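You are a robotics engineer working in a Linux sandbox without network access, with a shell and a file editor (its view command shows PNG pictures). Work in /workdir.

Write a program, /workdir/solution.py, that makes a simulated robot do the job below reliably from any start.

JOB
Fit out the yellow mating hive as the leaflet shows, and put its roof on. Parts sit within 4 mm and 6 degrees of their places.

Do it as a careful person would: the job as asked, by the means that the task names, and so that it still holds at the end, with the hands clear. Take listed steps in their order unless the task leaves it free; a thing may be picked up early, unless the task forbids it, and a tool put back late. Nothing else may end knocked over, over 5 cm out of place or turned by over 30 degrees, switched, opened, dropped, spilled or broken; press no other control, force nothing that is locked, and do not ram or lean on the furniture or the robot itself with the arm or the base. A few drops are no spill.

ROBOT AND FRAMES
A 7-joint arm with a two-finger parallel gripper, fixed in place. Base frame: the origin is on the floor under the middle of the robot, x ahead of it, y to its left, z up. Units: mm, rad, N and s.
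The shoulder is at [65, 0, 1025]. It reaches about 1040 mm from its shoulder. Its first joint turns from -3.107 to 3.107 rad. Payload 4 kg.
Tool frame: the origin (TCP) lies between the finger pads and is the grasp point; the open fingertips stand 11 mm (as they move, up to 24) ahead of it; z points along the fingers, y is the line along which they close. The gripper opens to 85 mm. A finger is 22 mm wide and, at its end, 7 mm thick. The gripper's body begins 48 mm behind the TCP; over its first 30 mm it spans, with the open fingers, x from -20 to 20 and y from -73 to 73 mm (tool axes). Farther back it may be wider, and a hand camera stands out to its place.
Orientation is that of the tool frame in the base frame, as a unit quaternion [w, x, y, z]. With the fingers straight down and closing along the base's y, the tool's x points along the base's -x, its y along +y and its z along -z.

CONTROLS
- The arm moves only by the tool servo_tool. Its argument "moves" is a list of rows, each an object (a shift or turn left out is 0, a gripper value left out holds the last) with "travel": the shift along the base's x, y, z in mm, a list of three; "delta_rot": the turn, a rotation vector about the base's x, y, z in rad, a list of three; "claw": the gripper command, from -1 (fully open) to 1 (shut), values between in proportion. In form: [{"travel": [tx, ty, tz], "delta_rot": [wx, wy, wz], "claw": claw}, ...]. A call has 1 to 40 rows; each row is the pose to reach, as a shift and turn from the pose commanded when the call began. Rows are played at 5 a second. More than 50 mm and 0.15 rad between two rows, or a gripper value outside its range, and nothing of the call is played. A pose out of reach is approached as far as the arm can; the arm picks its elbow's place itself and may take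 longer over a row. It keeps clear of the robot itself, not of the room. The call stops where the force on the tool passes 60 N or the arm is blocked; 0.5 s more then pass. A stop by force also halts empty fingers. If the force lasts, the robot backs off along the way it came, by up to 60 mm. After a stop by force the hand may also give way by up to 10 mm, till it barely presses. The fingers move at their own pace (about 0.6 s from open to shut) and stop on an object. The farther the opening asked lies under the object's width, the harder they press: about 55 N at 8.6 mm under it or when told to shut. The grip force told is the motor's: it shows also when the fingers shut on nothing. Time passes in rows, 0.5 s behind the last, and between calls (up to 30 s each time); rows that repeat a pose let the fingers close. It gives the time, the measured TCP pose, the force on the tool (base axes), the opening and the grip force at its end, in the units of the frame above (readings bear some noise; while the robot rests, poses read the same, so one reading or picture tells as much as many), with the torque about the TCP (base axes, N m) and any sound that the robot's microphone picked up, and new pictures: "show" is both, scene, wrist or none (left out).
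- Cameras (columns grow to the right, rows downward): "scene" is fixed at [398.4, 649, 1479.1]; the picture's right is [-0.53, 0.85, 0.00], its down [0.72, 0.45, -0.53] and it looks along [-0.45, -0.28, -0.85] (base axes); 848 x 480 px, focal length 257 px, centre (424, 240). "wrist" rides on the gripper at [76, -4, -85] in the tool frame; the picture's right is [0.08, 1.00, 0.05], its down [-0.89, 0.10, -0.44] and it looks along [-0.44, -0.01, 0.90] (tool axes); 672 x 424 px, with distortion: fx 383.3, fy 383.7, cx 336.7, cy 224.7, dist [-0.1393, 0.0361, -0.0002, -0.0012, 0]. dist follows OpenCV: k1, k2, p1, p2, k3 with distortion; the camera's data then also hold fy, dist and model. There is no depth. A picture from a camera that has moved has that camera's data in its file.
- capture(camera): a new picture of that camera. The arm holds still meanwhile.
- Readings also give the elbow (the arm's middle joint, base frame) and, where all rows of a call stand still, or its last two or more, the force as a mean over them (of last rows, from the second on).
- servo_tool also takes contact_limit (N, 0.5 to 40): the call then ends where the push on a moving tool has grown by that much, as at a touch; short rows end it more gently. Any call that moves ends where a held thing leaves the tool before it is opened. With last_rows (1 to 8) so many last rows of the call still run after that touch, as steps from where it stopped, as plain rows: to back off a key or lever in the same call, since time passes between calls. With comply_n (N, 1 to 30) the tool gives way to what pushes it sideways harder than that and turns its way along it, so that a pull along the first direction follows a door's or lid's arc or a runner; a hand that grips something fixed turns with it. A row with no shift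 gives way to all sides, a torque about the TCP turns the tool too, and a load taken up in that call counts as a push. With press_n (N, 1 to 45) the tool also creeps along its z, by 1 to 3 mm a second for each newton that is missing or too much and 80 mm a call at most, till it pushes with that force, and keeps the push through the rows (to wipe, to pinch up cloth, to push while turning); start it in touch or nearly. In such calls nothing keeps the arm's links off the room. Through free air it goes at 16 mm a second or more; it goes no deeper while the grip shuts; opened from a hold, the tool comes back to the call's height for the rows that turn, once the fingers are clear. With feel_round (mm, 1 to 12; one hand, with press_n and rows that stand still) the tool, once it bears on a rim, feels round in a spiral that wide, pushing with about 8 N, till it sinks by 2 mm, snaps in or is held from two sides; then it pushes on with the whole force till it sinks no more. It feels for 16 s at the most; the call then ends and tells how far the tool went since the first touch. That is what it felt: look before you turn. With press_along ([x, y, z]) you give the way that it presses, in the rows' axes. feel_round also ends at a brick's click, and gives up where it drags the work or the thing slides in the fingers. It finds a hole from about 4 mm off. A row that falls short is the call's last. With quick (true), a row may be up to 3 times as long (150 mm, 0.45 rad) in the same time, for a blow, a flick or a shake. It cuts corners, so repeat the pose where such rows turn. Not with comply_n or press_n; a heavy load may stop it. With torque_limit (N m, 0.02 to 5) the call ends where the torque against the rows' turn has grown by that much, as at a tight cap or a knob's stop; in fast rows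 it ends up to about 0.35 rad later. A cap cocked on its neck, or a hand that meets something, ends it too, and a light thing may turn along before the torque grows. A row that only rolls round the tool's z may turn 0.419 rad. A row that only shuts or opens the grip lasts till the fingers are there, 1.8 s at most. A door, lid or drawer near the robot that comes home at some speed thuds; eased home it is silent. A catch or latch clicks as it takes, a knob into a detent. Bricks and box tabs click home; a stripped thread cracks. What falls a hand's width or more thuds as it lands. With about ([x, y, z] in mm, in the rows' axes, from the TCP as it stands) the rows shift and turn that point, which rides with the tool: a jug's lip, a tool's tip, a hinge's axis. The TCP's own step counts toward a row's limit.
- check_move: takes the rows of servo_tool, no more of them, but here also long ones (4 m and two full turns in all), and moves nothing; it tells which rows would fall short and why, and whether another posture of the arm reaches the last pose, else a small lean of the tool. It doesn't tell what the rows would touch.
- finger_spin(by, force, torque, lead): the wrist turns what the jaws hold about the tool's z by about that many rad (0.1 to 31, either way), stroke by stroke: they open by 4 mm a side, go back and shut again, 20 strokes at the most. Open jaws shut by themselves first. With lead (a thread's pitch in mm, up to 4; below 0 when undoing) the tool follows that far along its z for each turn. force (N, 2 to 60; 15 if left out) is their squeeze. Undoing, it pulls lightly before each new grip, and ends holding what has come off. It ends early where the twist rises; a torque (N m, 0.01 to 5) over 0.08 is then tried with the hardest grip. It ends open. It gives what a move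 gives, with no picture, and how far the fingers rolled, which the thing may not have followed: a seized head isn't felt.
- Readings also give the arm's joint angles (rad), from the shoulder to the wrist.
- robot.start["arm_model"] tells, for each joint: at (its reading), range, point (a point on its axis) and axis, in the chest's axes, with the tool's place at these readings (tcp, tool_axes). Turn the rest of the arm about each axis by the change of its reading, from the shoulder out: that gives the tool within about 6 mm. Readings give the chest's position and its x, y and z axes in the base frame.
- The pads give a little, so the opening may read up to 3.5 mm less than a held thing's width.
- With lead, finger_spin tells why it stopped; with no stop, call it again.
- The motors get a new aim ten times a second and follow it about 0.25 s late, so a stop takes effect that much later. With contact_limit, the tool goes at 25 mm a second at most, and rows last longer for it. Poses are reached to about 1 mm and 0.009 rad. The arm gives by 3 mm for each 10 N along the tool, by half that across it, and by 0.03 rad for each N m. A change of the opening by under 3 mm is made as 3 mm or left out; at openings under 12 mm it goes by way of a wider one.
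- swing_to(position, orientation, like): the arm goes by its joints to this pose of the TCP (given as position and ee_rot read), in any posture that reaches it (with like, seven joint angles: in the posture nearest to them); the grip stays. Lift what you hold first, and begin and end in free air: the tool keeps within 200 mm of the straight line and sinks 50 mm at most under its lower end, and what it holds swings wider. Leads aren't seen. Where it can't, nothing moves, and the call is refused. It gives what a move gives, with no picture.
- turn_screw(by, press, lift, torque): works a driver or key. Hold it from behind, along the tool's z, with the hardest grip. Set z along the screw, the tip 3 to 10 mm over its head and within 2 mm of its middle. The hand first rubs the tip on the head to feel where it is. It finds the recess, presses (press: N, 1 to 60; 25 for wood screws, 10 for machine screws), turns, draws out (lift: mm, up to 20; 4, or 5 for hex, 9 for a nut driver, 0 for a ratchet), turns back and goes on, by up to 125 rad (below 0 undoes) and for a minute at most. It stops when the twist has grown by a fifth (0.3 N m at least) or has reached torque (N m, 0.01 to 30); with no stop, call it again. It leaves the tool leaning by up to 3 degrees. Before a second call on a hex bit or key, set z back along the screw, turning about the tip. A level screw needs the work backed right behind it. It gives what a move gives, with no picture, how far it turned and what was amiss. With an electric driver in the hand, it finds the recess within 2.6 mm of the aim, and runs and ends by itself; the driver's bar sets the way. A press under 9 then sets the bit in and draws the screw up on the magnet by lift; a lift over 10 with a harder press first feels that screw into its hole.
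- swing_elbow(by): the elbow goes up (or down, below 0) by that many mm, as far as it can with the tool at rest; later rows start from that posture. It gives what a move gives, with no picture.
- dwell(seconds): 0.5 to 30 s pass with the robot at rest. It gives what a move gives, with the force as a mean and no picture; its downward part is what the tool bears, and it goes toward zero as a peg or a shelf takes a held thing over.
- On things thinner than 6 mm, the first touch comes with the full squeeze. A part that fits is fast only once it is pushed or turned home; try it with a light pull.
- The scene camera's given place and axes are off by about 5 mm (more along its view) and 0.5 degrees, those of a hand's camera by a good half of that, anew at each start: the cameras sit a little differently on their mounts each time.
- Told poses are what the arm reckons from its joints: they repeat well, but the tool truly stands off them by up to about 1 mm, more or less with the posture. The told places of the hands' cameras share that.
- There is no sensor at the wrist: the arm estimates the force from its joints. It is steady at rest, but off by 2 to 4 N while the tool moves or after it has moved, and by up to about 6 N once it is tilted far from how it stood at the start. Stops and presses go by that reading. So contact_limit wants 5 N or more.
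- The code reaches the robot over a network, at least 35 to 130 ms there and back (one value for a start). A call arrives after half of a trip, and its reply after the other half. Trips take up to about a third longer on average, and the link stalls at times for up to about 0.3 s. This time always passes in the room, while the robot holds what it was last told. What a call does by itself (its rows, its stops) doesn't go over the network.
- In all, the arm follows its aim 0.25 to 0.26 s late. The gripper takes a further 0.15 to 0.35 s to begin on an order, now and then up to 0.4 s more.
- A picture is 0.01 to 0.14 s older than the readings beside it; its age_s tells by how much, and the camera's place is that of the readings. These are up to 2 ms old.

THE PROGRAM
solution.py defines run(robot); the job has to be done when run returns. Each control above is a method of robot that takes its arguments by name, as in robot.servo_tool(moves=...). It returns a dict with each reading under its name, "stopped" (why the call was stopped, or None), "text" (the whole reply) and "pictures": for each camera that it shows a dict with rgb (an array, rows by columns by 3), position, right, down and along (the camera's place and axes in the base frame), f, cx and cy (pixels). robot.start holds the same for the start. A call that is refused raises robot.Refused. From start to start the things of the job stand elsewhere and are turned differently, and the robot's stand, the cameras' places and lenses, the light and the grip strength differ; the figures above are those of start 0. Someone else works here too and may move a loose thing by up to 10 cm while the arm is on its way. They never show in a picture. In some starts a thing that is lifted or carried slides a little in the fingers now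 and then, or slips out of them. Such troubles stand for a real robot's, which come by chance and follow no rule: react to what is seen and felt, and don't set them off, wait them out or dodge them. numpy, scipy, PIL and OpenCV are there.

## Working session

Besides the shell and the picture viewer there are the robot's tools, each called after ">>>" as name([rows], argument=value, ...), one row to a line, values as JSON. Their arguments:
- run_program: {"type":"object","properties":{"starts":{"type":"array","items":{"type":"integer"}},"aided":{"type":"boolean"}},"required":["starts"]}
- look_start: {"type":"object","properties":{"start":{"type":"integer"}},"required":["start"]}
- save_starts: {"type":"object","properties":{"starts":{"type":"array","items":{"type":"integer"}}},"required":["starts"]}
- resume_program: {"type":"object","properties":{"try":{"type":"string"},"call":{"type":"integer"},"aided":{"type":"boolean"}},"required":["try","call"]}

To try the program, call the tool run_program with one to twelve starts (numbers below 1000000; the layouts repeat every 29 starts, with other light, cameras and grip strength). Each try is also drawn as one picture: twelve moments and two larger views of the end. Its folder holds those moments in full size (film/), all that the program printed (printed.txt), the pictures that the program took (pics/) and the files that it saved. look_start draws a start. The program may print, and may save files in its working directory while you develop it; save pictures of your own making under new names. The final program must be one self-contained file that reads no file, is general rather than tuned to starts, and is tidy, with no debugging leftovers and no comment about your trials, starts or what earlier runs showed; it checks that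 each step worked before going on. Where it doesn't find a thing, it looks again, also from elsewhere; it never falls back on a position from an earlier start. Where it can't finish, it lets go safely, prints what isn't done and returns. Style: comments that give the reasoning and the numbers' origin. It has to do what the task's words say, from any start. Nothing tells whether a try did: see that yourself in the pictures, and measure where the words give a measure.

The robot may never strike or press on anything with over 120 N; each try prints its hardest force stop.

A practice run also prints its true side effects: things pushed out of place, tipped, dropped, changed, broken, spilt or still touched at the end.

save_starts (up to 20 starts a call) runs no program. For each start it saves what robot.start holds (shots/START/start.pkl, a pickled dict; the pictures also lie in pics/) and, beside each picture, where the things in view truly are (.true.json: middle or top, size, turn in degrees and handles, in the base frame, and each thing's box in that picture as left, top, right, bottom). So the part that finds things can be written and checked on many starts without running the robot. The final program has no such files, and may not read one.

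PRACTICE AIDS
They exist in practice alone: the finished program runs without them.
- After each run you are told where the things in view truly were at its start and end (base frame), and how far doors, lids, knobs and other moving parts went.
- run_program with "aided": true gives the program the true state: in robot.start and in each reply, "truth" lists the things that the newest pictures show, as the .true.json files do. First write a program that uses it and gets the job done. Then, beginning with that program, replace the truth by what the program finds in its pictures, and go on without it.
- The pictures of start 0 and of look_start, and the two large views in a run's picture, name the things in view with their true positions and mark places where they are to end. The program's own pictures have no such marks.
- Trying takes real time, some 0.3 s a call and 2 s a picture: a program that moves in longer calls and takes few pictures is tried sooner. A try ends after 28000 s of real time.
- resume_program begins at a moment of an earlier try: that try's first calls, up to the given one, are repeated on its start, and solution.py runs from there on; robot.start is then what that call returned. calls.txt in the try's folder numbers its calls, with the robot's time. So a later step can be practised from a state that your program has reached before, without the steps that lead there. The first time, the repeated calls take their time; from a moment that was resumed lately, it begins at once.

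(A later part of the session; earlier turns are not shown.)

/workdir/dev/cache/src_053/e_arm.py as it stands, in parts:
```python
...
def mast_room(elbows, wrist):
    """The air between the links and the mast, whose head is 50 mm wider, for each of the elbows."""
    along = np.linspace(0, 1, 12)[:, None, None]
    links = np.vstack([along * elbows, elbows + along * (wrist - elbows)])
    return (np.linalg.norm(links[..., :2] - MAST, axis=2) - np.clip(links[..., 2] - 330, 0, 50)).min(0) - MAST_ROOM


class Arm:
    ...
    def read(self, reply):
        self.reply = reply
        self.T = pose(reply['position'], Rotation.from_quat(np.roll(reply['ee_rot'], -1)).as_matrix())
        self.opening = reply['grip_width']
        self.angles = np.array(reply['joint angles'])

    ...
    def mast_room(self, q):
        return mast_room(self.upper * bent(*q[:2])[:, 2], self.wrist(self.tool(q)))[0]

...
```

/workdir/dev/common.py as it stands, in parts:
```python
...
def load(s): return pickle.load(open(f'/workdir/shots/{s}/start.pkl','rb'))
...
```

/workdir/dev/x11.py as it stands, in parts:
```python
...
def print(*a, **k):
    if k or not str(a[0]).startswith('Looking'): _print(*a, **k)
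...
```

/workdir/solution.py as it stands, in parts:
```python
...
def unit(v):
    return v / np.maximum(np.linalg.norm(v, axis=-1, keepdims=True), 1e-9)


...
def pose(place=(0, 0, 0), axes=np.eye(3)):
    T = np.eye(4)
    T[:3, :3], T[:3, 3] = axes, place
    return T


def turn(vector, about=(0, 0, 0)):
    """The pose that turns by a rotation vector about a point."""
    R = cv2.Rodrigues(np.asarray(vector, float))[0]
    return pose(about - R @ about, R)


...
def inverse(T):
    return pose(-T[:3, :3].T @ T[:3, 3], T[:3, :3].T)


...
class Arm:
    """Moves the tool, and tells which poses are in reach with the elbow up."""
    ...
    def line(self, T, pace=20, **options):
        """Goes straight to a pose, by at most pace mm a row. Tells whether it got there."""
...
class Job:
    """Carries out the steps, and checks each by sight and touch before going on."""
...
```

```bash
cd /workdir && wc -l src/*.py && cat src/a_head.py && cat dev/wrap.py
```

```text
    92 src/a_head.py
   198 src/b_shapes.py
   290 src/c_sight.py
   392 src/d_scene.py
   204 src/e_arm.py
   485 src/f_plan.py
   400 src/g_job.py
  2061 total
"""Fits out the mating hive in the leaflet's order: queen excluder, feeder, three frames,
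entrance slide, crown board, roof.

Every thing is known as a union of boxes, and is located by fitting the edges of that shape to
the pictures. The same fits calibrate the cameras. Grips are chosen by checking candidates
against a model of the arm and the hand. Units are mm, rad, N and s; a pose is a 4 x 4 matrix.
"""
import contextlib
import copy
import functools
import heapq
import itertools
from collections import namedtuple

import cv2
import numpy as np
from scipy.spatial.transform import Rotation

X, Y, Z = np.eye(3)


# ------------------------------------------------------------------------------------ poses

def unit(v):
    return v / np.maximum(np.linalg.norm(v, axis=-1, keepdims=True), 1e-9)


def wrap(angle):
    return (angle + np.pi) % (2 * np.pi) - np.pi


def pose(place=(0, 0, 0), axes=np.eye(3)):
    T = np.eye(4)
    T[:3, :3], T[:3, 3] = axes, place
    return T


def turn(vector, about=(0, 0, 0)):
    """The pose that turns by a rotation vector about a point."""
    R = cv2.Rodrigues(np.asarray(vector, float))[0]
    return pose(about - R @ about, R)


def swing(a, b):
    """The least rotation vector that takes the direction a to the direction b."""
    return unit(np.cross(a, b)) * np.arccos(np.clip(unit(a) @ unit(b), -1, 1))


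def inverse(T):
    return pose(-T[:3, :3].T @ T[:3, 3], T[:3, :3].T)


def apply(T, points):
    return np.asarray(points, float) @ T[:3, :3].T + T[:3, 3]


def difference(A, B):
    """Shift and rotation vector, in base axes, that lead from pose A to pose B."""
    return B[:3, 3] - A[:3, 3], Rotation.from_matrix(B[:3, :3] @ A[:3, :3].T).as_rotvec()


def moved(T, shift=(0, 0, 0), rotation=(0, 0, 0)):
    return pose(T[:3, 3] + shift, turn(rotation)[:3, :3] @ T[:3, :3])


def waypoints(A, B, count):
    """Evenly spaced poses that lead from A to B."""
    shift, rotation = difference(A, B)
    return [moved(A, share * shift, share * rotation) for share in np.arange(1, count + 1) / count]


def standing(place, yaw):
    return moved(pose(place), rotation=yaw * Z)


def yaw_of(T):
    return np.arctan2(T[1, 0], T[0, 0])


def level(angle):
    return np.array([np.cos(angle), np.sin(angle), 0])


def all_round(count):
    return np.arange(count) * 2 * np.pi / count


def square(axes):
    """The nearest true rotation."""
    U, _, V = np.linalg.svd(axes)
    return U @ V



# ---- development wrapper
import pickle, time, traceback, sys
np.set_printoptions(suppress=True, precision=1, linewidth=220, sign=' ')
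_log = None; _n = [0]; _job = [None]; _truth = [None]
def L(*a): print(*a, file=_log, flush=True)
def D(A, B):
    s, r = difference(pose(), inverse(A) @ B); return '[%.1f %.1f %.1f | %.1f %.1f %.1f]' % (*s, *np.degrees(r))
NAMES={'hive':'hive body','roof':'hive roof','crown board':'crown board','frame':'wax frame','stand':'frame stand','feeder':'fondant feeder','excluder':'queen excluder','block':'slotted block','slide':'entrance slide','leaflet':'mating hive leaflet'}
def _err(t):
    Ls = [o for o in _truth[0] or [] if o['name'] == NAMES.get(t.kind)]
    if not Ls: return ''
    m = t.middle; o = min(Ls, key=lambda o: np.linalg.norm(o['centre'] - m)); per = 360 if t.kind in ('hive', 'block', 'leaflet') else 180
    return 'ERR %.1f,%.1f,%.1f/%.1f tilt %s' % (*(m - o['centre']), (np.degrees(yaw_of(t.T)) - o['yaw'] + per / 2) % per - per / 2, o.get('tilt'))
class _Proxy:
    def __init__(s, r): s._r = r; s.start = r.start; s.Refused = r.Refused
    def __getattr__(s, k):
        f = getattr(s._r, k)
        def g(**kw):
            r = f(**kw); _n[0] += 1
            if k == 'capture': _truth[0] = r.get('truth')
            return r
        return g
def _patch(cls, name):
    def deco(f):
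        old = getattr(cls, name); setattr(cls, name, lambda self, *a, **k: f(old, self, *a, **k))
    return deco
@_patch(Arm, 'arrived')
def _(old, s, T):
    sh, ro = difference(T, s.T); snd = [l for l in s.reply['text'].split('\n') if l.split(':')[0] not in ('time','position','ee_rot','force','wrist_torque','grip_width','gripper_force','joint angles','elbow','chest position','chest axes','truth','mean force','stops so far',"joints allow a turn about the tool's z of")]
    L('   #%d t%.0f' % (_n[0], s.reply['time']), sys._getframe(2).f_code.co_name[:4], s.T[:3, 3].round(), 'e', sh, ro * 1000, 'F', s.reply['force'], 'w', s.opening, *[x.replace('the force on the tool changed by as much as was asked','TOUCH').split("; the commanded")[0][:200] for x in snd]); return old(s, T)
@_patch(View, '__init__')
def _(old, s, p, *a):
    old(s, p, *a); s.n = _n[0]; s.meta = {k: v for k, v in p.items() if k != 'rgb'}
_bf = best_fit; _fits = []
def best_fit(thing, views, trials, frame):
    T0 = thing.T; _bf(thing, views, trials, frame); M = pose(thing.shape.middle); r = ['%.2f(%.0f)' % (shows(l.view, thing), l.weight.sum()) for l in outlines(views, thing)]
    L('  fit%d' % len(_fits), thing.kind, sys._getframe(1).f_code.co_name[0] + '.' + sys._getframe(2).f_code.co_name, [v.n for v in views], *r, D(T0 @ M, thing.T @ M), _err(thing))
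    S = _job[0].scene
    _fits.append(dict(kind=thing.kind, T0=T0, T=thing.T, trials=trials, frame=frame, size=S.size, table=S.table, r=r, others=[(t.kind, t.T) for t in S.things if t is not thing and t.kind in MODELS], views=[(v.n, v.meta, v.T, [(h.shape.lo, h.shape.hi, h.T) for h in v.hand if h.shape is not thing.shape]) for v in views], truth=_truth[0]))
def _trace(cls, name):
    @_patch(cls, name)
    def _(old, s, *a, **k):
        L(name.upper(), *[x.kind for x in a if isinstance(x, Thing)], *[x for x in a if isinstance(x, str)], 'cpu %.0f' % time.process_time())
        return old(s, *a, **k)
for _k in ('drag', 'take', 'put', 'withdraw', 'take_stock', 'put_back', 'install'):
    if hasattr(Job, _k): _trace(Job, _k)
@_patch(Trouble, '__init__')
def _(old, s, *a): old(s, *a); L('TROUBLE', *a)
@_patch(Job, '__init__')
def _(old, s, r): _job[0] = s; old(s, r)
@_patch(Job, 'measure')
def _(old, s, *a):
    r = old(s, *a); S = s.scene
    L('MEASURED table %.1f size %.4f (%.1f) mount' % (S.table, S.size, S.size * 224), D(pose(), S.mount_error), *['\n   %s %s %.0f %s' % (t.kind, t.middle, np.degrees(yaw_of(t.T)), _err(t)) for t in S.things]); return r
@_patch(Planner, 'choose')
def _(old, s, part, *a):
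    g, seat = old(s, part, *a)
    if g: L('  choose %.0f+%.0f' % (s.merit(part, entered(part, s.present_seat(part), g), g), s.merit(part, seat, g)), g.T[:3, 3], 'lean %.0f w %.0f' % (np.degrees(np.arccos(-g.T[2, 2])), g.width), g.firm if g.scoop is None else 'SCOOP%.0f' % g.cost, seat.holder and seat.holder.kind)
    return g, seat
@_patch(Scene, 'update')
def _(old, s, views):
    T = [t.middle for t in s.loose]; old(s, views)
    L('  update', *['%s %s %.2f moved %.0f;' % (t.kind, t.found, support(outlines(views, t)), np.linalg.norm(t.middle - m)) for t, m in zip(s.loose, T) if not t.found or np.linalg.norm(t.middle - m) > 3])
@_patch(Scene, 'hunt')
def _(old, s, t, views, hints):
    _seeks.append(dict(_state(), kind=t.kind, index=s.things.index(t), views=_views(views), truth=[o for o in _truth[0] or [] if o['name'] == NAMES[t.kind]], hints=hints))
    w, T = old(s, t, views, hints)
    L('  hunt%d' % (len(_seeks) - 1), t.kind, len(views), 'w %.3f' % w, t.at(T).middle - s.table * Z, 'off %.0f tilt %.0f' % (np.linalg.norm((t.at(T).middle - t.middle)[:2]), np.degrees(np.arccos(np.clip(T[2, 2], -1, 1)))), _err(t.at(T)), *[u.kind for u in s.things if not u.found and u is not t]); return w, T
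@_patch(Job, 'check_hold')
def _(old, s, v):
    G = s.plan.grip.T; old(s, v); L('  hold', D(G, s.plan.grip.T), 'total', D(s.taken, s.plan.grip.T))
@_patch(Arm, 'line')
def _(old, s, T, pace=20, **k):
    r = old(s, T, pace, **k); f = sys._getframe(2)
    if f.f_code.co_name == 'put' and (not r or T[2, 3] < f.f_locals['over'](-2)[2, 3]): L('  height %.1f' % (s.T[2, 3] - f.f_locals['over'](0)[2, 3]), f.f_locals['offset'])
    return r
@_patch(Job, 'inspect')
def _(old, s, part, *a):
    r = old(s, part, *a)
    if part.gap(s.hive) < 2: L('  seen', part.kind, D(s.hive.T, part.T), '/k', apply(inverse(s.hive.T), part.T[:3, 3]) / s.scene.size)
    return r
_states = []; _DROPS = {}; _rng = np.random.default_rng(0); _seeks = []
def _state():
    j = _job[0]; S = j.scene
    return dict(n=_n[0], start={k: j.robot.start[k] for k in ('arm_model', 'chest position', 'chest axes')}, mount=j.plan.mount, table=S.table, size=S.size, mount_error=S.mount_error,
                things=[(t.kind, t.T, bool(t.holder), t.found) for t in S.things], places=S.places, bench=(S.bench.shape.lo, S.bench.shape.hi, S.bench.T))
def _views(V): return [(v.n, v.meta, v.T, [(h.shape.lo, h.shape.hi, h.T) for h in v.hand]) for v in V]
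@_patch(Job, 'picture')
def _(old, s):
    r = old(s)
    if s.scene.bench: _states.append(_state())
    return r
@_patch(Arm, 'swing')
def _(old, s, angles):
    held = _job[0].plan.held; todo = _DROPS.get(held.kind) if held else None
    if todo and todo[0] is not None:
        Ts = [s.tool(q) for q in np.linspace(s.angles, angles, 400)]; way = np.cumsum([0] + [np.linalg.norm(difference(a, b)[0]) for a, b in zip(Ts, Ts[1:])])
        f = sys._getframe(2); more = f.f_code.co_name == 'travel' and abs(angles - s.joints(f.f_locals['top'])).max() > 1e-6 or (held.kind in ('roof', 'crown board') and f.f_back.f_code.co_name == 'picture_from')
        if more and todo[0] > way[-1]: todo[0] -= way[-1]; return old(s, angles)
        t = np.cumsum([0] + [max(np.linalg.norm(difference(a, b)[0]) / 25, np.linalg.norm(difference(a, b)[1]) / 0.13) for a, b in zip(Ts, Ts[1:])])
        idx = np.searchsorted(t, np.arange(1, t[-1])).tolist()[:36] + [399] * (3 if t[-1] < 36 else 0); dist = min(todo.pop(0), way[idx[-3]]); k = int(np.searchsorted(way[idx], dist)); idx = idx[:k + 2]
        rows = [dict(travel=difference(s.aim, Ts[i])[0].tolist(), delta_rot=difference(s.aim, Ts[i])[1].tolist(), **({'claw': 1 - 2 * min(s.opening + 14, 85) / 85} if j >= k - 1 else {})) for j, i in enumerate(idx)]
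        s.read(s.robot.servo_tool(moves=rows)); s.aim = Ts[idx[-1]] if np.linalg.norm(difference(s.T, Ts[idx[-1]])[0]) < 4 else s.T; L('DROPPED', held.kind, 'after %.0f' % dist)
        raise Trouble('the part has slipped out of the fingers')
    return old(s, angles)
@_patch(Job, 'withdraw')
def _(old, s, *a):
    todo = _DROPS.get(s.plan.held.kind) if s.plan.held else None
    if todo and todo[0] is None: todo.pop(0)
    return old(s, *a)
_run = run
def run(robot):
    global _log, _rng
    _rng = np.random.default_rng(int(abs(sum(robot.start['position'])) * 1000))
    _log = open('log.txt', 'w'); t0 = time.time()
    pickle.dump(robot.start, open('start.pickle', 'wb'))
    try: _run(_Proxy(robot))
    except Exception: L(traceback.format_exc()); print('CRASH')
    L('END real %.0f cpu %.0f calls %d' % (time.time() - t0, time.process_time(), _n[0]))
    for n, o in (('fits', _fits), ('states', _states), ('seeks', _seeks)): pickle.dump(o, open(n + '.pickle', 'wb'))
```

```bash
cd /workdir && head -12 runs/053_start145/log.txt | cut -c1-260; ls runs/053_start145 runs/053_start145/film; head -8 runs/053_start145/calls.txt | cut -c1-300; grep -l "leant" runs/*/log.txt
```

```text
   #1 t1 play [   40.   381.  1084.] e [-0.3 -0.4  0.2] [-1.9  2.1 -0.1] F [-1.1, 1.6, 1.0] w 85.1 the forearm leant on something, up to 17 N
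   #2 t4 swun [   60.   445.  1085.] e [ 0.6  0.4 -0.5] [-3.7  1.4  4.4] F [-0.9, 1.8, 0.0] w 85.1 the forearm leant on something, up to 17 N
   #3 t8 swun [   58.   494.  1164.] e [-0.3 -0.3 -0.4] [-2.  -2.1  4.4] F [-1.6, 1.6, -0.3] w 85.1
   #5 t10 swun [  148.   463.  1114.] e [ 0.8 -0.1  0. ] [ 3.1  1.9  0.3] F [-1.7, 2.3, 1.2] w 85.1
   #6 t13 swun [  238.   381.  1162.] e [ 0.3 -0.3 -0.7] [ 1.3 -0.9  2.2] F [-2.8, 4.6, 1.6] w 85.1
   #8 t15 swun [  405.   242.  1163.] e [ 0.7 -0.2 -0. ] [ 2.9 -2.9  2.3] F [-1.4, 4.6, 3.0] w 85.1
   #10 t18 swun [  479.    39.  1163.] e [ 0.1 -0.3 -0.1] [ 1.4 -3.4  1.4] F [-1.5, 3.5, 3.5] w 85.1
   #12 t20 swun [ 441. -178. 1163.] e [-0.2 -0.  -0. ] [ 0.8  4.1  0.1] F [0.2, 4.2, 3.6] w 85.1
   #14 t53 swun [  549.   159.  1091.] e [-0.3  0.4 -0. ] [-7.6 -2.1 -1.1] F [-1.6, 2.4, 1.9] w 85.1
   #15 t56 swun [ 353.  496.  949.] e [-0.6  0.2 -0.1] [-3.8  1.1  1.3] F [0.1, 2.3, 1.2] w 85.1
   #17 t59 swun [ 354.  495.  950.] e [-0.1 -0.1  0.1] [-4.3 -2.6 -3.2] F [-1.9, 1.8, 1.2] w 85.1
   #18 t62 swun [ 353.  495.  950.] e [-0.5  0.   0.3] [-3.5 -2.  -4.4] F [-1.1, 1.8, 0.2] w 85.1
runs/053_start145:
calls.txt
film
film.png
fits.pickle
log.txt
pics
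printed.txt
seeks.pickle
solution.py
start.pickle
states.pickle

runs/053_start145/film:
00_0s.png
01_53s.png
02_92s.png
03_118s.png
04_153s.png
05_192s.png
06_255s.png
07_319s.png
08_402s.png
09_512s.png
10_673s.png
11_798s.png
1 1.2 s servo_tool
2 4.5 s swing_to
3 7.6 s swing_to
4 7.7 s capture
5 10.4 s swing_to
6 13.1 s swing_to
7 13.2 s capture
8 15.4 s swing_to
runs/053_start145/log.txt
```

```bash
cd /workdir && cat src/e_arm.py && sed -n 1,150p src/g_job.py
```

```text
# -------------------------------------------------------------------------------------- arm

class Trouble(Exception):
    """A step did not work; the message tells what was seen or felt."""


TOUCH, BUMP = 6, 14     # N: the force reading wanders by 4 N, and by more on long or tilting moves
DOWNWARD = pose(axes=np.diag([1.0, -1, -1]))     # fingers down, the camera on the side of +x
MAST = np.array([-115, 174])      # the robot's own mast, from the shoulder
MAST_ROOM = 85                    # the radii of the mast and of a link, and a little air
ROBOT = Shape([(span(70), span(70), (-285, 70)), (span(35, MAST[0]), span(35, MAST[1]), (-285, 900)),
               ((-150, 105), (-135, 213), (-1025, -285))])      # the arm's foot, the mast, the pedestal


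def bent(roll, bend):
    """The rotation of a pair of joints: about the link, then across it."""
    c, s, C, S = np.cos(roll), np.sin(roll), np.cos(bend), np.sin(bend)
    return np.array([[c * C, -s, c * S], [s * C, c, s * S], [-S, 0, C]])


def pointing(direction, near):
    """Roll and bend that point a link, with the roll within a quarter turn of near."""
    roll, bend = np.arctan2(direction[1], direction[0]), np.arctan2(np.hypot(*direction[:2]), direction[2])
    return (roll, bend) if abs(wrap(roll - near)) < np.pi / 2 else (wrap(roll + np.pi), -bend)


def mast_room(elbows, wrist):
    """The air between the links and the mast, whose head is 50 mm wider, for each of the elbows."""
    along = np.linspace(0, 1, 12)[:, None, None]
    links = np.vstack([along * elbows, elbows + along * (wrist - elbows)])
    return (np.linalg.norm(links[..., :2] - MAST, axis=2) - np.clip(links[..., 2] - 330, 0, 50)).min(0) - MAST_ROOM


class Arm:
    """Moves the tool, and tells which poses are in reach with the elbow up."""

    def __init__(self, robot):
        self.robot = robot
        self.read(robot.start)
        self.aim = self.T
        model = robot.start['arm_model']
        chest = pose(robot.start['chest position'], np.array(robot.start['chest axes']).T)
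        joints = apply(chest, model['point'])
        self.shoulder = np.append(joints[0][:2], joints[1][2])
        self.upper = np.linalg.norm(joints[3] - joints[1])
        self.lower = np.linalg.norm(joints[5] - joints[3])
        self.hand = np.linalg.norm(apply(chest, model['tcp']) - joints[5])
        self.limits = np.array(model['range'])[:, 1]
        self.stretch = self.upper + self.lower - 8     # leaves the elbow bent by 0.3 rad

    def read(self, reply):
        self.reply = reply
        self.T = pose(reply['position'], Rotation.from_quat(np.roll(reply['ee_rot'], -1)).as_matrix())
        self.opening = reply['grip_width']
        self.angles = np.array(reply['joint angles'])

    def bearing(self, place):
        return np.arctan2(place[1] - self.shoulder[1], place[0] - self.shoulder[0])

    def wrist(self, T):
        return T[:3, 3] - self.hand * T[:3, 2] - self.shoulder

    def elbow(self, T):
        """The elbow, from the shoulder, as high as the mast allows; and the room left there."""
        wrist = self.wrist(T)
        far, ahead = min(np.linalg.norm(wrist), self.stretch), unit(wrist)
        part = (far ** 2 + self.upper ** 2 - self.lower ** 2) / (2 * far)
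        right = unit(np.cross(ahead, Z)) * np.sqrt(max(self.upper ** 2 - part ** 2, 1))
        swivel = np.arange(0, 0.95, 0.1)[:, None]
        elbows = part * ahead + np.cos(swivel) * np.cross(right, ahead) + np.sin(swivel) * right
        room = mast_room(elbows, wrist)
        best = np.minimum(room, 25).argmax()
        return elbows[best], room[best]

    def joints(self, T, near=np.zeros(7)):
        """The joint angles for a pose. Of the wrist's two postures, that nearer to near is taken."""
        wrist, elbow = self.wrist(T), self.elbow(T)[0]
        first = pointing(elbow, np.arctan2(wrist[1], wrist[0]))
        forearm = unit(wrist - elbow) @ bent(*first)
        second = np.arctan2(forearm[1], forearm[0]), np.arccos(forearm[2])
        R = bent(*first) @ bent(*second)
        third = pointing(T[:3, 2] @ R, -near[4])
        x = -T[:3, 0] @ R @ bent(*third)
        return np.array([*first, *second, *third, np.arctan2(x[1], x[0])]) * (1, 1, -1, 1, -1, 1, -1)

    def tool(self, q):
        upper = bent(q[0], q[1])
        lower = upper @ bent(-q[2], q[3])
        R = lower @ bent(-q[4], q[5]) @ bent(np.pi - q[6], 0)
        return pose(self.shoulder + self.upper * upper[:, 2] + self.lower * lower[:, 2] + self.hand * R[:, 2], R)

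    def slack(self, T):
        """How far a pose is from the arm's nearest limit, in mm (0.01 rad count as 1 mm); below
        0 it is out of reach. A straight wrist counts as a limit, as the joints flip there."""
        wrist = self.wrist(T)
        reach = min(self.stretch - np.linalg.norm(wrist), np.linalg.norm(wrist[:2]) - 170)
        if reach < 0:
            return reach
        q = self.joints(T)
        joints = (self.limits - abs(q) - (0.2, 0.2, 0.2, 0.08, 0.2, 0.05, 0.2)).min()
        return min(reach, 2 * self.elbow(T)[1], 100 * joints, 100 * (abs(q[5]) - 0.2))

    def drawn_in(self, T):
        """The pose, shifted level toward the shoulder or away from it as far as the arm's reach asks for."""
        for step in np.minimum(np.arange(1, 35), 10):
            wrist, spare = self.wrist(T), self.limits - self.joints(T)
            if np.linalg.norm(wrist) < self.stretch and min(spare[3], spare[5]) > 0.05:
                break
            T = moved(T, (-step if spare[3] > 0.05 else step) * unit(wrist * [1, 1, 0]))
        return T

    def plumb_line(self, low, start, end):
        """Poses above a low one, from one height of the TCP to another, drawn in where they must be."""
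        heights = np.linspace(start, end, int(abs(end - start) / 15) + 2)
        return [self.drawn_in(moved(low, (height - low[2, 3]) * Z)) for height in heights]

    def steered(self, q, place):
        """A posture with its shoulder and elbow turned so that the TCP comes as near a place as it can."""
        free = np.eye(7)[[0, 1, 3]]
        for _ in range(8):
            tcp = self.tool(q)[:3, 3]
            slopes = np.array([self.tool(q + 1e-3 * joint)[:3, 3] - tcp for joint in free]) * 1e3
            q = q + np.linalg.solve(slopes @ slopes.T + 50 ** 2 * np.eye(3), slopes @ (place - tcp)) @ free     # damped
            q[3] = np.clip(q[3], 0.3, self.limits[3] - 0.08)
        return q

    def mast_room(self, q):
        return mast_room(self.upper * bent(*q[:2])[:, 2], self.wrist(self.tool(q)))[0]

    def swing(self, angles):
        """Goes to a posture with all joints turning evenly. Left to itself the arm lets its elbow
        drift sideways until it meets the mast; this way the posture is known at all times. Short
        stretches keep the tool as near the straight line as swing_to demands."""
        if self.mast_room(self.angles) < 5:
            self.line(turn(-0.13 * Z, self.shoulder) @ self.aim)      # close to the mast swing_to balks
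        count = int(abs(angles - self.angles).max() / 1.3) + 1
        for q in np.linspace(self.angles, angles, count + 1)[1:]:
            if not self.swung(q):
                for between in np.linspace(self.angles, q, 5)[1:]:
                    if not self.swung(between):
                        self.move(self.tool(between))

    def swung(self, q):
        """Tells whether one call of swing_to has reached a posture."""
        T = self.tool(q)
        quaternion = np.roll(Rotation.from_matrix(T[:3, :3]).as_quat(), 1)
        try:
            self.read(self.robot.swing_to(position=T[:3, 3].tolist(), orientation=quaternion.tolist(), like=q.tolist()))
        except self.robot.Refused:
            return False
        return self.arrived(T)

    def arrived(self, T):
        """Rows count from the last aim; after a stop or a shortfall, from where the tool got to."""
        shift, rotation = difference(self.T, T)
        done = not self.reply['stopped'] and np.linalg.norm(shift) < 6 and np.linalg.norm(rotation) < 0.05
        self.aim = T if done and 'out of reach' not in self.reply['text'] else self.T
        if 'left the tool' in self.reply['text']:
            raise Trouble('the part has slipped out of the fingers')
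        return done

    def play(self, poses, **options):
        rows = [{'travel': shift.tolist(), 'delta_rot': rotation.tolist()}
                for shift, rotation in (difference(self.aim, T) for T in poses)]
        self.read(self.robot.servo_tool(moves=rows, **options))
        return self.arrived(poses[-1])

    def line(self, T, pace=20, **options):
        """Goes straight to a pose, by at most pace mm a row. Tells whether it got there."""
        start = self.aim
        shift, rotation = difference(start, T)
        count = int(max(np.linalg.norm(shift) / pace, np.linalg.norm(rotation) / 0.1)) + 1
        for poses in np.array_split(waypoints(start, T, count), (count + 39) // 40):
            if not self.play(poses, **options):
                if "on the row's line" in self.reply['text']:
                    share = difference(start, self.T)[0] @ shift / max(shift @ shift, 1)
                    self.aim = moved(start, share * shift, share * rotation)
                return False
        return True

    def insist(self, arrived):
        """Raises Trouble unless a move has arrived."""
        if arrived:
            return
        if self.reply['stopped']:
            raise Trouble('the hand has met something')
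        # An elbow that has drifted to the mast would bar all further rows, so it is swung back.
        q = self.angles + wrap(self.joints(self.T, self.angles) - self.angles)
        self.swung(np.clip(q, 0.1 - self.limits, self.limits - 0.1))
        raise Trouble('the arm fell short of its aim')

    def move(self, T, pace=20, **options):
        self.insist(self.line(T, pace, **options))

    def hoist(self, T):
        """Goes up or down to a pose, along the plumb line of the lower end."""
        low = min(T, self.aim, key=lambda end: end[2, 3])
        self.insist(self.play(self.plumb_line(low, self.aim[2, 3], T[2, 3]), contact_limit=BUMP))

    def grip(self, opening):
        self.read(self.robot.servo_tool(moves=[{'claw': float(np.clip(1 - 2 * opening / WIDEST, -1, 1))}]))
        self.arrived(self.aim)


# -------------------------------------------------------------------------------------- job

# Survey pictures: bearing and distance of the camera from the shoulder, and its outward lean.
# Together they take in all that the arm can reach between its right and its mast.
SURVEY = ((1.57, 510, 0.25), (1.13, 420, 0.42), (0.61, 420, 0.42), (0.09, 420, 0.42), (-0.44, 420, 0.42))
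VANTAGES = (0, 0), (0.1, 170), (0.3, 60), (0, 200)      # changes of bearing and distance from survey to survey
ORDER = ('excluder', 'feeder', 'frame', 'frame', 'frame', 'slide', 'crown board', 'roof')
MOVES, SETBACKS = 24, 9      # the most that one part is granted
# Spreads of a held part in the tool's axes: the play of the fingers; how well it is known where
# they took it; and how far it may have slid and turned between them.
SETTLING, TAKING = (0.3, 1, 0.3, 0.012, 0.003, 0.012), (1.8, 0.1, 1.8, 0.001, 0.01, 0.001)
SLIDING = (7, 0.1, 7, 0.001, 0.12, 0.001)
# Offsets at which a part is tried in its seat, in units of its play. The widest are for the slide,
# whose lower end swings out by up to 7 mm if it turns by 5 degrees in the fingers.
FEELING = np.array([(s * x, s * y) for x, y in ((0, 0), (0, 1), (1, 0), (0, 2), (1, 1.5), (0, 3), (1.5, -1), (0, 4),
                                                (2, 0.5), (0, 5.5), (0, 7), (0, 9)) for s in (1, -1)])


class Job:
    """Carries out the steps, and checks each by sight and touch before going on."""

    def __init__(self, robot):
        self.robot, self.arm, self.scene = robot, Arm(robot), Scene()
        self.vantages = itertools.cycle(VANTAGES)
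        self.view = View(robot.start['pictures']['wrist'], [], [])
        self.plan = Planner(self.arm, self.scene, inverse(self.arm.T) @ self.view.told)

    def picture(self):
        """A view from the hand's camera. The fixed one is too coarse: a pixel spans 3 mm of the bench."""
        plan = self.plan
        view = self.view = View(self.robot.capture(camera='wrist')['pictures']['wrist'], [], self.scene.things)
        self.arm.T = view.told @ inverse(plan.mount)       # newer than the last reading
        view.T, view.hand = view.told @ self.scene.mount_error, plan.bodies(self.arm.T)
        if plan.held:
            plan.held.T = self.arm.T @ inverse(plan.grip.T)
        return view

    def rise(self):
        if self.plan.headroom(self.arm.aim) < 10:
            self.arm.hoist(self.plan.above(self.arm.aim))

    def travel(self, T):
        """Goes up, across above everything, and down to a pose."""
        self.rise()
        top = self.plan.above(T)
        for angles in self.plan.route(top):
            self.arm.swing(angles)
        if abs(top - T).max() > 1:
            self.arm.hoist(T)

    def picture_from(self, T):
        self.travel(T)
        return self.picture()

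    def look_at(self, thing, side):
        return self.picture_from(self.plan.viewpoint(thing, side))

    def survey(self):
        """Pictures of the whole bench. Each survey is taken from other places than the last, as
        one thing may hide another."""
        shift, reach = next(self.vantages)
        views = []
        for bearing, far, lean in SURVEY:
            outward = level(bearing - shift)
            eye = self.arm.shoulder + (far + reach) * outward + (250 - reach / 2) * Z
            direction = (lean - reach / 900) * outward - Z
            views.append(self.picture_from(self.plan.sighting(eye, direction, bearing - shift)))
        return views

    def measure(self):
        """Finds the bench and the things, and calibrates the camera on them."""
        scene, arm = self.scene, self.arm
        views = self.survey()
        scene.begin(views)
        for kind in list(RESTS)[1:]:
            scene.things += [scene.make(kind, pose(), found=False) for _ in range(ORDER.count(kind) or 1)]
            scene.find(kind, views)
            if kind in ('crown board', 'hive', 'slide'):
                scene.calibrate(views, (4, 3, 2))
        scene.find_leaflet(views)
        scene.things.append(Thing('robot', ROBOT, pose(arm.shoulder)))
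        # Only with the hand turned and tilted does an error of the mount differ from a shift of the things.
        hive = self.hive
        if not hive.found:
            raise Trouble('the hive was not found')
        for spin in (-1.6, 0, 1.6):
            T = standing(hive.middle, arm.bearing(hive.middle) + spin) @ DOWNWARD
            views.append(self.picture_from(self.plan.above(T, 80)))
            scene.align(views[-1])
        scene.calibrate(views, (5, 3, 2, 2))
        scene.update(views)
        scene.find_bench(views)
        if min(support(outlines([view], hive)) for view in views[-3:]) < 0.5:
            raise Trouble('the hive does not show at one place in all pictures')

    def seek(self, part, hints=()):
        """Looks from four sides for a part that may lie anyhow. If it shows only weakly or far from
        the middle, it is looked at again there; if not at all, the places round about are searched."""
        scene, first = self.scene, part.T
        part.found, self.plan.tallest = False, 1.8 * RIM      # it may stand on top of something
        for search_round in range(6):
            views, guess = [], part.middle
            for azimuth in self.arm.bearing(guess) + (np.arange(4) + (search_round + 1) / 2) * np.pi / 2:
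                with contextlib.suppress(Trouble):
                    views.append(self.look_at(part, 1.5 * Z + level(azimuth)))
            scene.confirm(views)
            worth, part.T = scene.hunt(part, views, [part.T, *hints]) if views else (0, first)
            if worth > (0 if search_round else 0.04) and np.linalg.norm((part.middle - guess)[:2]) < 90:
                part.found = True
                scene.make_room(part)
                for kind in RESTS:      # it may have pushed something aside
                    scene.find(kind, views)
                break
            if not worth:
                part.T = moved(first, 170 * level(self.arm.bearing(guess) + search_round * np.pi / 2))
        else:
            part.T = first
        self.plan.tallest = RIM

    def take_stock(self, kind, hints):
        """Clears the hand, and finds anew all that is not yet fitted."""
        held = self.plan.held
        self.put_back()
        self.rise()
        self.arm.grip(WIDEST)
        if held and not held.found:
            self.seek(held, [self.origin.T, *hints])
        self.scene.update(self.survey())
        for part in self.scene.all(kind):
            if not part.found:
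                self.seek(part, hints)

    @property
    def hive(self):
        return self.scene.all('hive')[0]

    def seats(self, holder, place, depth, home, play, drop=0, yaws=(0, np.pi)):
        """A seat for each way round that a part may go in, from the measures of the models."""
        size = self.scene.size
        return [Seat(holder, standing(size * np.array(place), yaw), size * depth, size * home, play, drop)
                for yaw in yaws]

    def slots(self, part):
        """Seats in the slotted block, where the slide can stand while the hand changes its grip."""
        block = self.scene.all('block')[0]
        places = (SHORT_SLOT, 0), (5, np.pi / 2), (42, np.pi / 2), (80, np.pi / 2)
        return [seat for y, yaw in places if part.kind == 'slide' and block.found for seat in self.seats(
            block, (0, y, SLOT_FLOOR), SLOT_TOP - SLOT_FLOOR, 13, (1, 0.5), drop=6, yaws=(yaw, yaw + np.pi))]
```

```bash
cd /workdir && cat runs/053_start145/printed.txt; python - <<'P'
import pickle,glob,numpy as np,sys
sys.path.insert(0,'dev')
src=''.join(open(f).read() for f in sorted(glob.glob('src/*.py')))
G={}; exec(src,G)
class R: pass
rows=[]
seen=set()
for d in sorted(glob.glob('runs/*_start*')):
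    n=d.split('start')[1]
    if not n.isdigit() or n in seen: continue
    try: s=pickle.load(open(d+'/start.pickle','rb'))
    except Exception: continue
    if s['time']>0: continue
    seen.add(n)
    r=R(); r.start=s; a=G['Arm'](r)
    rows.append((a.mast_room(a.angles),n,int(n)%29,s['position'],s['joint angles'],s['force'], 'leant' in s['text']))
for r in sorted(rows)[:25]: print('%.1f'%r[0],*r[1:])
print(len(rows), [round(r[0]) for r in sorted(rows)])
P
```

```text
The hive is fitted out and has its roof on.
-47.2 145 0 [-8.6, 375.7, 1083.5] [1.639, 0.175, -0.133, 1.546, 0.023, 1.422, 1.372] [0.0, 0.0, 0.0] False
-45.8 0 0 [-14.9, 375.9, 1066.5] [1.573, 0.19, -0.234, 1.585, 0.045, 1.37, 1.33] [0.0, 0.0, 0.0] False
-34.3 140 24 [-40.3, 374.1, 1106.3] [1.276, 0.243, -0.724, 1.45, 0.161, 1.508, 1.147] [0.0, 0.0, 0.0] False
-27.7 82 24 [50.9, 457.2, 1055.8] [1.623, 0.354, 0.049, 1.389, -0.014, 1.395, 1.569] [0.0, 0.0, 0.0] False
-25.7 150 5 [46.3, 373.4, 1074.7] [1.6, 0.154, -0.005, 1.599, 0.0, 1.389, 1.538] [0.0, 0.0, 0.0] False
-20.9 81 23 [64.8, 425.8, 1098.9] [1.593, 0.269, 0.049, 1.37, -0.012, 1.503, 1.599] [0.0, 0.0, 0.0] False
-11.0 75 17 [70.3, 449.8, 1044.4] [1.51, 0.347, -0.051, 1.436, 0.017, 1.356, 1.58] [0.0, 0.0, 0.0] False
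-8.9 119 3 [83.4, 451.9, 1050.5] [1.504, 0.351, -0.017, 1.412, 0.007, 1.379, 1.618] [0.0, 0.0, 0.0] False
-8.6 66 8 [81.4, 367.4, 1096.1] [1.485, 0.134, -0.028, 1.553, 0.003, 1.456, 1.628] [0.0, 0.0, 0.0] False
-6.5 122 6 [83.6, 451.5, 1059.7] [1.484, 0.346, -0.049, 1.391, 0.019, 1.405, 1.611] [0.0, 0.0, 0.0] False
-2.4 108 21 [96.2, 363.2, 1081.5] [1.456, 0.131, -0.016, 1.602, 0.002, 1.408, 1.672] [0.0, 0.0, 0.0] False
0.3 142 26 [99.9, 406.2, 1087.8] [1.431, 0.232, -0.051, 1.457, 0.01, 1.454, 1.662] [0.0, 0.0, 0.0] False
1.5 139 23 [107.1, 447.3, 1035.3] [1.44, 0.351, -0.035, 1.464, 0.016, 1.325, 1.665] [0.0, 0.0, 0.0] False
2.0 68 10 [105.8, 446.1, 1022.2] [1.438, 0.356, -0.038, 1.496, 0.014, 1.288, 1.663] [0.0, 0.0, 0.0] False
2.0 93 6 [104.3, 361.1, 1098.8] [1.419, 0.124, -0.03, 1.555, 0.005, 1.464, 1.693] [0.0, 0.0, 0.0] False
3.5 98 11 [109.5, 360.1, 1110.1] [1.424, 0.119, -0.009, 1.525, 0.002, 1.497, 1.709] [0.0, 0.0, 0.0] False
10.8 74 16 [125.7, 354.4, 1103.6] [1.384, 0.113, 0.0, 1.55, 0.0, 1.478, 1.758] [0.0, 0.0, 0.0] False
11.9 121 5 [126.8, 354.0, 1102.2] [1.361, 0.113, -0.023, 1.557, 0.002, 1.471, 1.759] [0.0, 0.0, 0.0] False
17.1 102 15 [164.5, 442.6, 1031.3] [1.339, 0.365, 0.003, 1.454, -0.002, 1.323, 1.808] [0.0, 0.0, 0.0] False
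22.7 100 13 [154.7, 343.0, 1094.6] [1.299, 0.103, 0.0, 1.592, 0.0, 1.445, 1.843] [0.0, 0.0, 0.0] False
23.0 129 13 [153.9, 433.9, 1054.8] [1.295, 0.33, -0.086, 1.431, 0.028, 1.382, 1.758] [0.0, 0.0, 0.0] False
24.4 73 15 [236.8, 393.8, 1092.2] [1.292, 0.284, 0.204, 1.377, -0.058, 1.487, 2.053] [0.0, 0.0, 0.0] False
28.9 110 23 [191.5, 417.1, 1059.7] [1.251, 0.311, -0.014, 1.44, 0.003, 1.393, 1.876] [0.0, 0.0, 0.0] False
30.1 114 27 [194.9, 417.1, 1030.0] [1.243, 0.328, -0.017, 1.513, 0.007, 1.3, 1.885] [0.0, 0.0, 0.0] False
34.8 6 6 [202.2, 390.1, 1042.9] [1.206, 0.267, -0.016, 1.557, 0.005, 1.319, 1.92] [0.0, 0.0, 0.0] False
115 [-47, -46, -34, -28, -26, -21, -11, -9, -9, -7, -2, 0, 2, 2, 2, 3, 11, 12, 17, 23, 23, 24, 29, 30, 35, 36, 42, 43, 45, 46, 46, 47, 48, 49, 49, 55, 55, 55, 56, 61, 65, 65, 67, 67, 70, 71, 74, 74, 76, 78, 78, 79, 80, 86, 86, 87, 90, 95, 97, 98, 103, 111, 112, 115, 118, 118, 118, 122, 123, 123, 124, 124, 124, 124, 124, 124, 124, 124, 124, 124, 124, 124, 124, 124, 124, 124, 124, 124, 124, 124, 124, 124, 124, 124, 124, 124, 124, 124, 124, 124, 124, 124, 124, 124, 124, 124, 124, 124, 124, 124, 124, 124, 124, 124, 124]
```

View /workdir/runs/053_start145/film/00_0s.png

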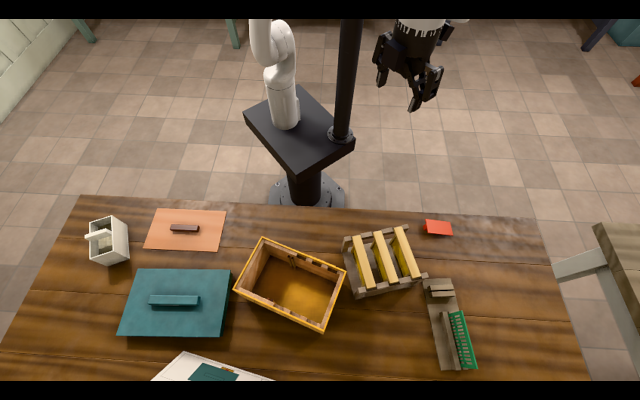

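```bash
cd /workdir && cat > dev/m1.py <<'P'

def run(robot):
    a = Arm(robot)
    def P(tag):
        t = a.reply['text']
        print(tag, a.reply['time'], a.reply['joint angles'], a.reply['elbow'], 'room %.0f' % a.mast_room(a.angles), [l for l in t.split('\n') if 'lean' in l or 'touch' in l])
    P('start')
    a.read(robot.dwell(seconds=0.5)); P('dwell')
    a.read(robot.servo_tool(moves=[{}])); P('still')
    a.read(robot.servo_tool(moves=[{}])); P('still')
    for i in range(8):
        a.line(turn(-0.02 * Z, a.shoulder) @ a.aim); P('step')
P
cat src/*.py dev/m1.py > solution.py
```

```text
(no output)
```

>>> run_program(starts=[145], aided=true)

```text
start 145: the program ran to its end; ended at 9 s after 11 calls; force stops 0; side effects: none; picture: runs/054_start145/film.png
truly, at the start (base frame, mm): hive body middle [354.0, 497.0, 800.0], turned -60.0 degrees; wax frame middle [109.0, 611.0, 808.0], turned 155.0 degrees; wax frame middle [158.0, 589.0, 808.0], turned 155.0 degrees; wax frame middle [206.0, 567.0, 808.0], turned 155.0 degrees; queen excluder middle [137.0, 821.0, 796.0], turned -35.0 degrees; entrance slide middle [-56.0, 610.0, 747.0], turned 53.0 degrees; fondant feeder middle [688.0, 114.0, 788.0], turned -15.0 degrees; crown board middle [518.0, 184.0, 753.0], turned 140.0 degrees; hive roof middle [609.0, 362.0, 769.0], turned -38.0 degrees; frame stand middle [158.0, 589.0, 794.0], turned -25.0 degrees
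truly, at the end (base frame, mm): hive body middle [354.0, 497.0, 800.0], turned -60.0 degrees; wax frame middle [109.0, 611.0, 808.0], turned 155.0 degrees; wax frame middle [158.0, 589.0, 808.0], turned 155.0 degrees; wax frame middle [206.0, 567.0, 808.0], turned 155.0 degrees; queen excluder middle [137.0, 821.0, 796.0], turned -35.0 degrees; entrance slide middle [-56.0, 610.0, 747.0], turned 53.0 degrees; fondant feeder middle [688.0, 114.0, 788.0], turned -15.0 degrees; crown board middle [518.0, 184.0, 753.0], turned 140.0 degrees; hive roof middle [609.0, 362.0, 769.0], turned -38.0 degrees; frame stand middle [158.0, 589.0, 794.0], turned -25.0 degrees
start 0.0 [1.639, 0.175, -0.133, 1.546, 0.023, 1.422, 1.372] [61.0, 73.0, 1439.0] room -47 []
dwell 1.1 [1.639, 0.175, -0.133, 1.546, 0.023, 1.422, 1.372] [61.0, 73.0, 1439.0] room -47 []
still 1.9 [1.639, 0.175, -0.133, 1.546, 0.023, 1.422, 1.372] [61.0, 73.0, 1439.0] room -47 []
still 2.6 [1.639, 0.175, -0.133, 1.546, 0.023, 1.422, 1.372] [61.0, 73.0, 1439.0] room -47 []
step 3.4 [1.623, 0.175, -0.126, 1.548, 0.021, 1.422, 1.377] [61.8, 71.8, 1439.1] room -43 []
step 4.2 [1.611, 0.175, -0.119, 1.546, 0.019, 1.422, 1.375] [61.8, 71.8, 1439.1] room -40 ['the forearm leant on something, up to 7 N']
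step 5.0 [1.595, 0.175, -0.112, 1.546, 0.017, 1.422, 1.381] [64.0, 72.0, 1439.1] room -37 ['the forearm leant on something, up to 11 N']
step 5.8 [1.585, 0.173, -0.103, 1.546, 0.017, 1.422, 1.372] [64.0, 72.0, 1439.1] room -34 ['the forearm leant on something, up to 14 N']
step 6.6 [1.569, 0.173, -0.096, 1.548, 0.016, 1.422, 1.381] [66.0, 72.0, 1439.0] room -30 ['the forearm leant on something, up to 15 N']
step 7.3 [1.555, 0.173, -0.089, 1.548, 0.016, 1.422, 1.381] [66.9, 72.2, 1438.9] room -27 ['the forearm leant on something, up to 16 N']
step 8.1 [1.543, 0.173, -0.082, 1.546, 0.014, 1.424, 1.384] [67.1, 71.0, 1439.0] room -24 ['the forearm leant on something, up to 17 N']
step 8.9 [1.527, 0.171, -0.073, 1.548, 0.012, 1.422, 1.382] [67.9, 71.0, 1439.0] room -20 ['the forearm leant on something, up to 17 N']
```

View /workdir/runs/054_start145/film.png

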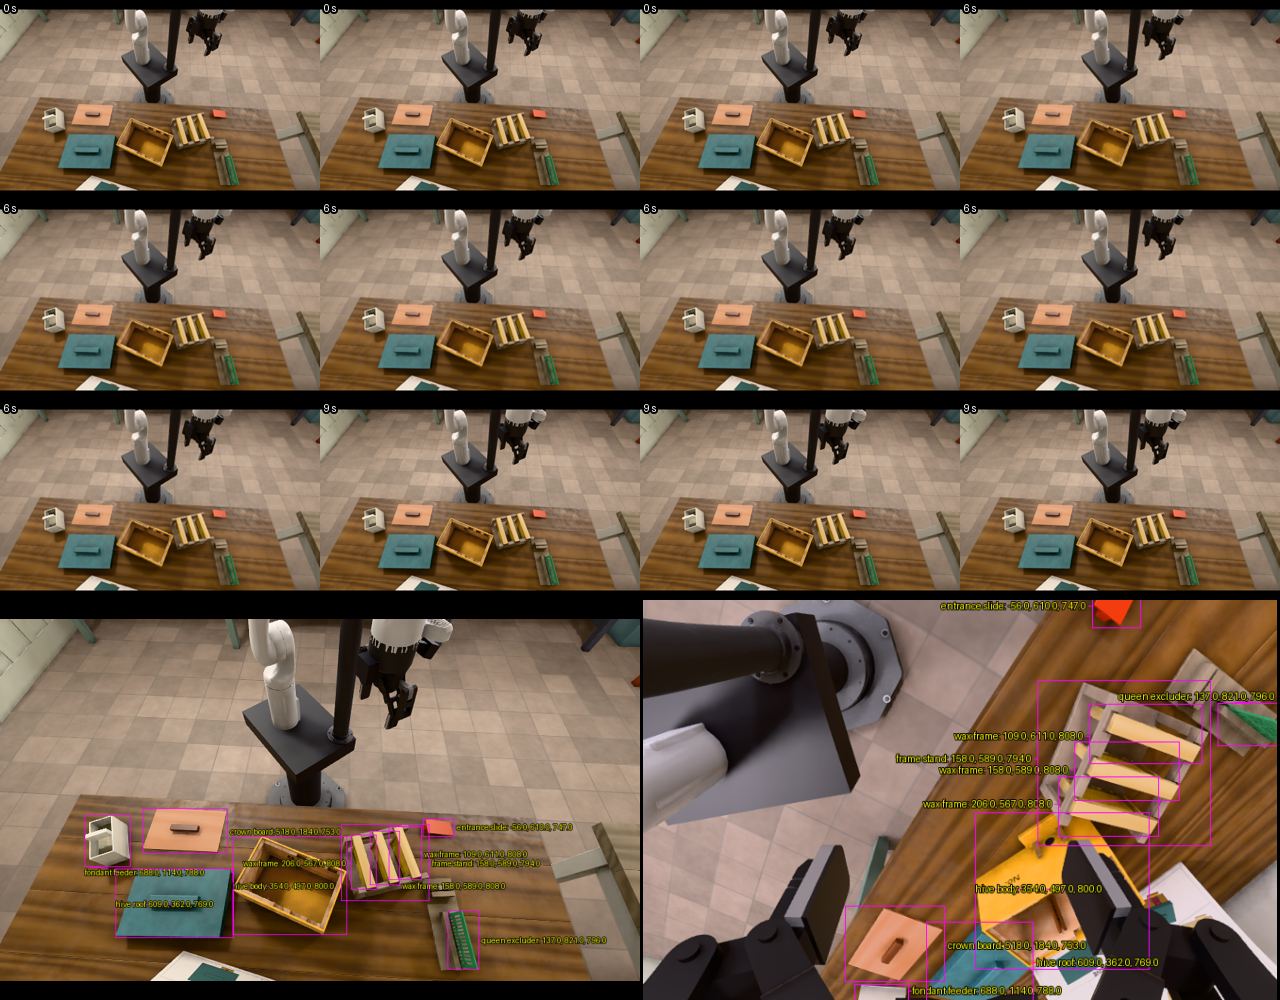

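```bash
cd /workdir && python - <<'P'
import pickle,glob,numpy as np,sys
seen=set(); rows=[]
for d in sorted(glob.glob('runs/*_start*')):
    n=d.split('start')[1]
    if not n.isdigit() or n in seen: continue
    try: s=pickle.load(open(d+'/start.pickle','rb'))
    except Exception: continue
    if s['time']>0: continue
    seen.add(n)
    p=s['pictures']['scene']
    rows.append((p['position'][2],n,int(n)%29,np.round(p['position']).tolist(),np.round(p['along'],2).tolist(),s['position'],s['elbow']))
rows.sort()
for r in rows[:6]+rows[-4:]+[r for r in rows if r[2]==0]: print(*r[1:])
print(s.keys())
P
```

```text
111 24 [400.0, -497.0, 1306.0] [-0.03, 0.94, -0.33] [447.9, 102.0, 1060.1] [204.0, -91.0, 1410.0]
141 25 [400.0, 650.0, 1306.0] [-0.07, -0.13, -0.99] [459.3, -27.2, 1075.5] [221.8, -228.8, 1339.1]
3 3 [401.0, 649.0, 1307.0] [0.21, -0.27, -0.94] [270.3, 404.7, 1031.6] [134.8, 131.2, 1416.9]
101 14 [399.0, 649.0, 1308.0] [-0.22, -0.25, -0.94] [375.0, 266.6, 1014.8] [166.0, 56.1, 1428.1]
72 14 [398.0, 650.0, 1309.0] [-0.54, -0.13, -0.83] [455.8, 59.7, 1030.5] [198.9, -109.1, 1407.0]
144 28 [399.0, 648.0, 1310.0] [-0.27, -0.53, -0.81] [524.5, 7.5, 1026.4] [258.1, -158.0, 1361.0]
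136 20 [220.0, 648.0, 1484.0] [-0.06, -0.39, -0.92] [233.1, 396.5, 1046.5] [117.0, 112.9, 1425.9]
38 9 [222.0, -497.0, 1485.0] [0.57, 0.73, -0.38] [312.5, 309.8, 1092.5] [118.9, 64.1, 1436.1]
107 20 [400.0, 499.0, 1485.0] [-0.04, -0.19, -0.98] [376.1, 264.1, 1025.2] [164.9, 51.9, 1429.0]
78 20 [401.0, 649.0, 1486.0] [0.2, -0.36, -0.91] [375.7, 15.9, 1125.3] [115.9, 189.0, 1397.1]
116 0 [52.0, 500.0, 1479.0] [0.47, 0.01, -0.88] [416.4, 87.8, 1109.0] [178.0, -117.8, 1411.0]
145 0 [399.0, 649.0, 1479.0] [-0.29, -0.38, -0.88] [-8.6, 375.7, 1083.5] [61.0, 73.0, 1439.0]
58 0 [52.0, 500.0, 1479.0] [0.5, 0.05, -0.87] [466.0, 258.3, 1099.5] [222.1, 60.1, 1408.1]
0 0 [398.0, 649.0, 1479.0] [-0.45, -0.28, -0.85] [-14.9, 375.9, 1066.5] [65.1, 77.9, 1438.0]
87 0 [399.0, 648.0, 1479.0] [-0.36, -0.43, -0.82] [354.6, 292.8, 1049.1] [148.1, 67.0, 1431.1]
29 0 [399.0, -498.0, 1480.0] [-0.32, 0.68, -0.66] [441.2, 90.9, 1100.0] [169.0, -68.1, 1426.0]
dict_keys(['stopped', 'text', 'time', 'position', 'ee_rot', 'force', 'wrist_torque', 'grip_width', 'gripper_force', 'joint angles', 'elbow', 'chest position', 'chest axes', 'truth', 'pictures', 'arm_model'])
```

```bash
cd /workdir && grep -n "def sighting" -A12 src/f_plan.py && cat > dev/m2.py <<'P'

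def run(robot):
    j = Job(robot); a = j.arm
    head = np.array([-50, 174, 1480.])
    for i, eye in enumerate(([430, 300, 1330.], [420, -80, 1330.], [330, 480, 1300.])):
        eye = np.array(eye)
        d = unit(head - eye)
        right = unit(np.cross(d, Z)); down = np.cross(d, right)
        for s in (1, -1):
            C = pose(eye, np.array([s * right, s * down, d]).T)
            T = C @ inverse(j.plan.mount)
            q = np.roll(Rotation.from_matrix(T[:3, :3]).as_quat(), 1)
            try:
                r = robot.swing_to(position=T[:3, 3].tolist(), orientation=q.tolist())
            except robot.Refused as e:
                print(i, s, 'refused', str(e)[:100]); continue
            print(i, s, r['position'], [l for l in r['text'].split('\n') if 'lean' in l])
            p = robot.capture(camera='wrist')['pictures']['wrist']
            cv2.imwrite('head%d.png' % i, p['rgb'][..., ::-1]); break
P
cat src/*.py dev/m2.py > solution.py
```

```text
295:    def sighting(self, eye, direction, spin):
296-        """The tool's pose with the camera at eye. The direction shows a little above the
297-        picture's middle, clear of the fingers."""
298-        gaze = self.mount[:3, :3] @ unit(np.array([0, -0.13, 1]))
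299-        T = turn(swing(-Z, direction)) @ turn(spin * Z) @ DOWNWARD @ turn(swing(gaze, Z))
300-        return moved(T, eye - T[:3, :3] @ self.mount[:3, 3])
301-
302-    def viewpoint(self, thing, wanted):
303-        """A pose aloft that shows a thing, as nearly as may be from the wanted side."""
304-        others = [other for other in self.scene.things if other is not thing]
305-        points = apply(thing.T, thing.shape.points[::7] + thing.shape.out[::7])
306-        rated = []
307-        for pitch, azimuth in itertools.product((0.15, 0.45, 0.75), all_round(12)):
```

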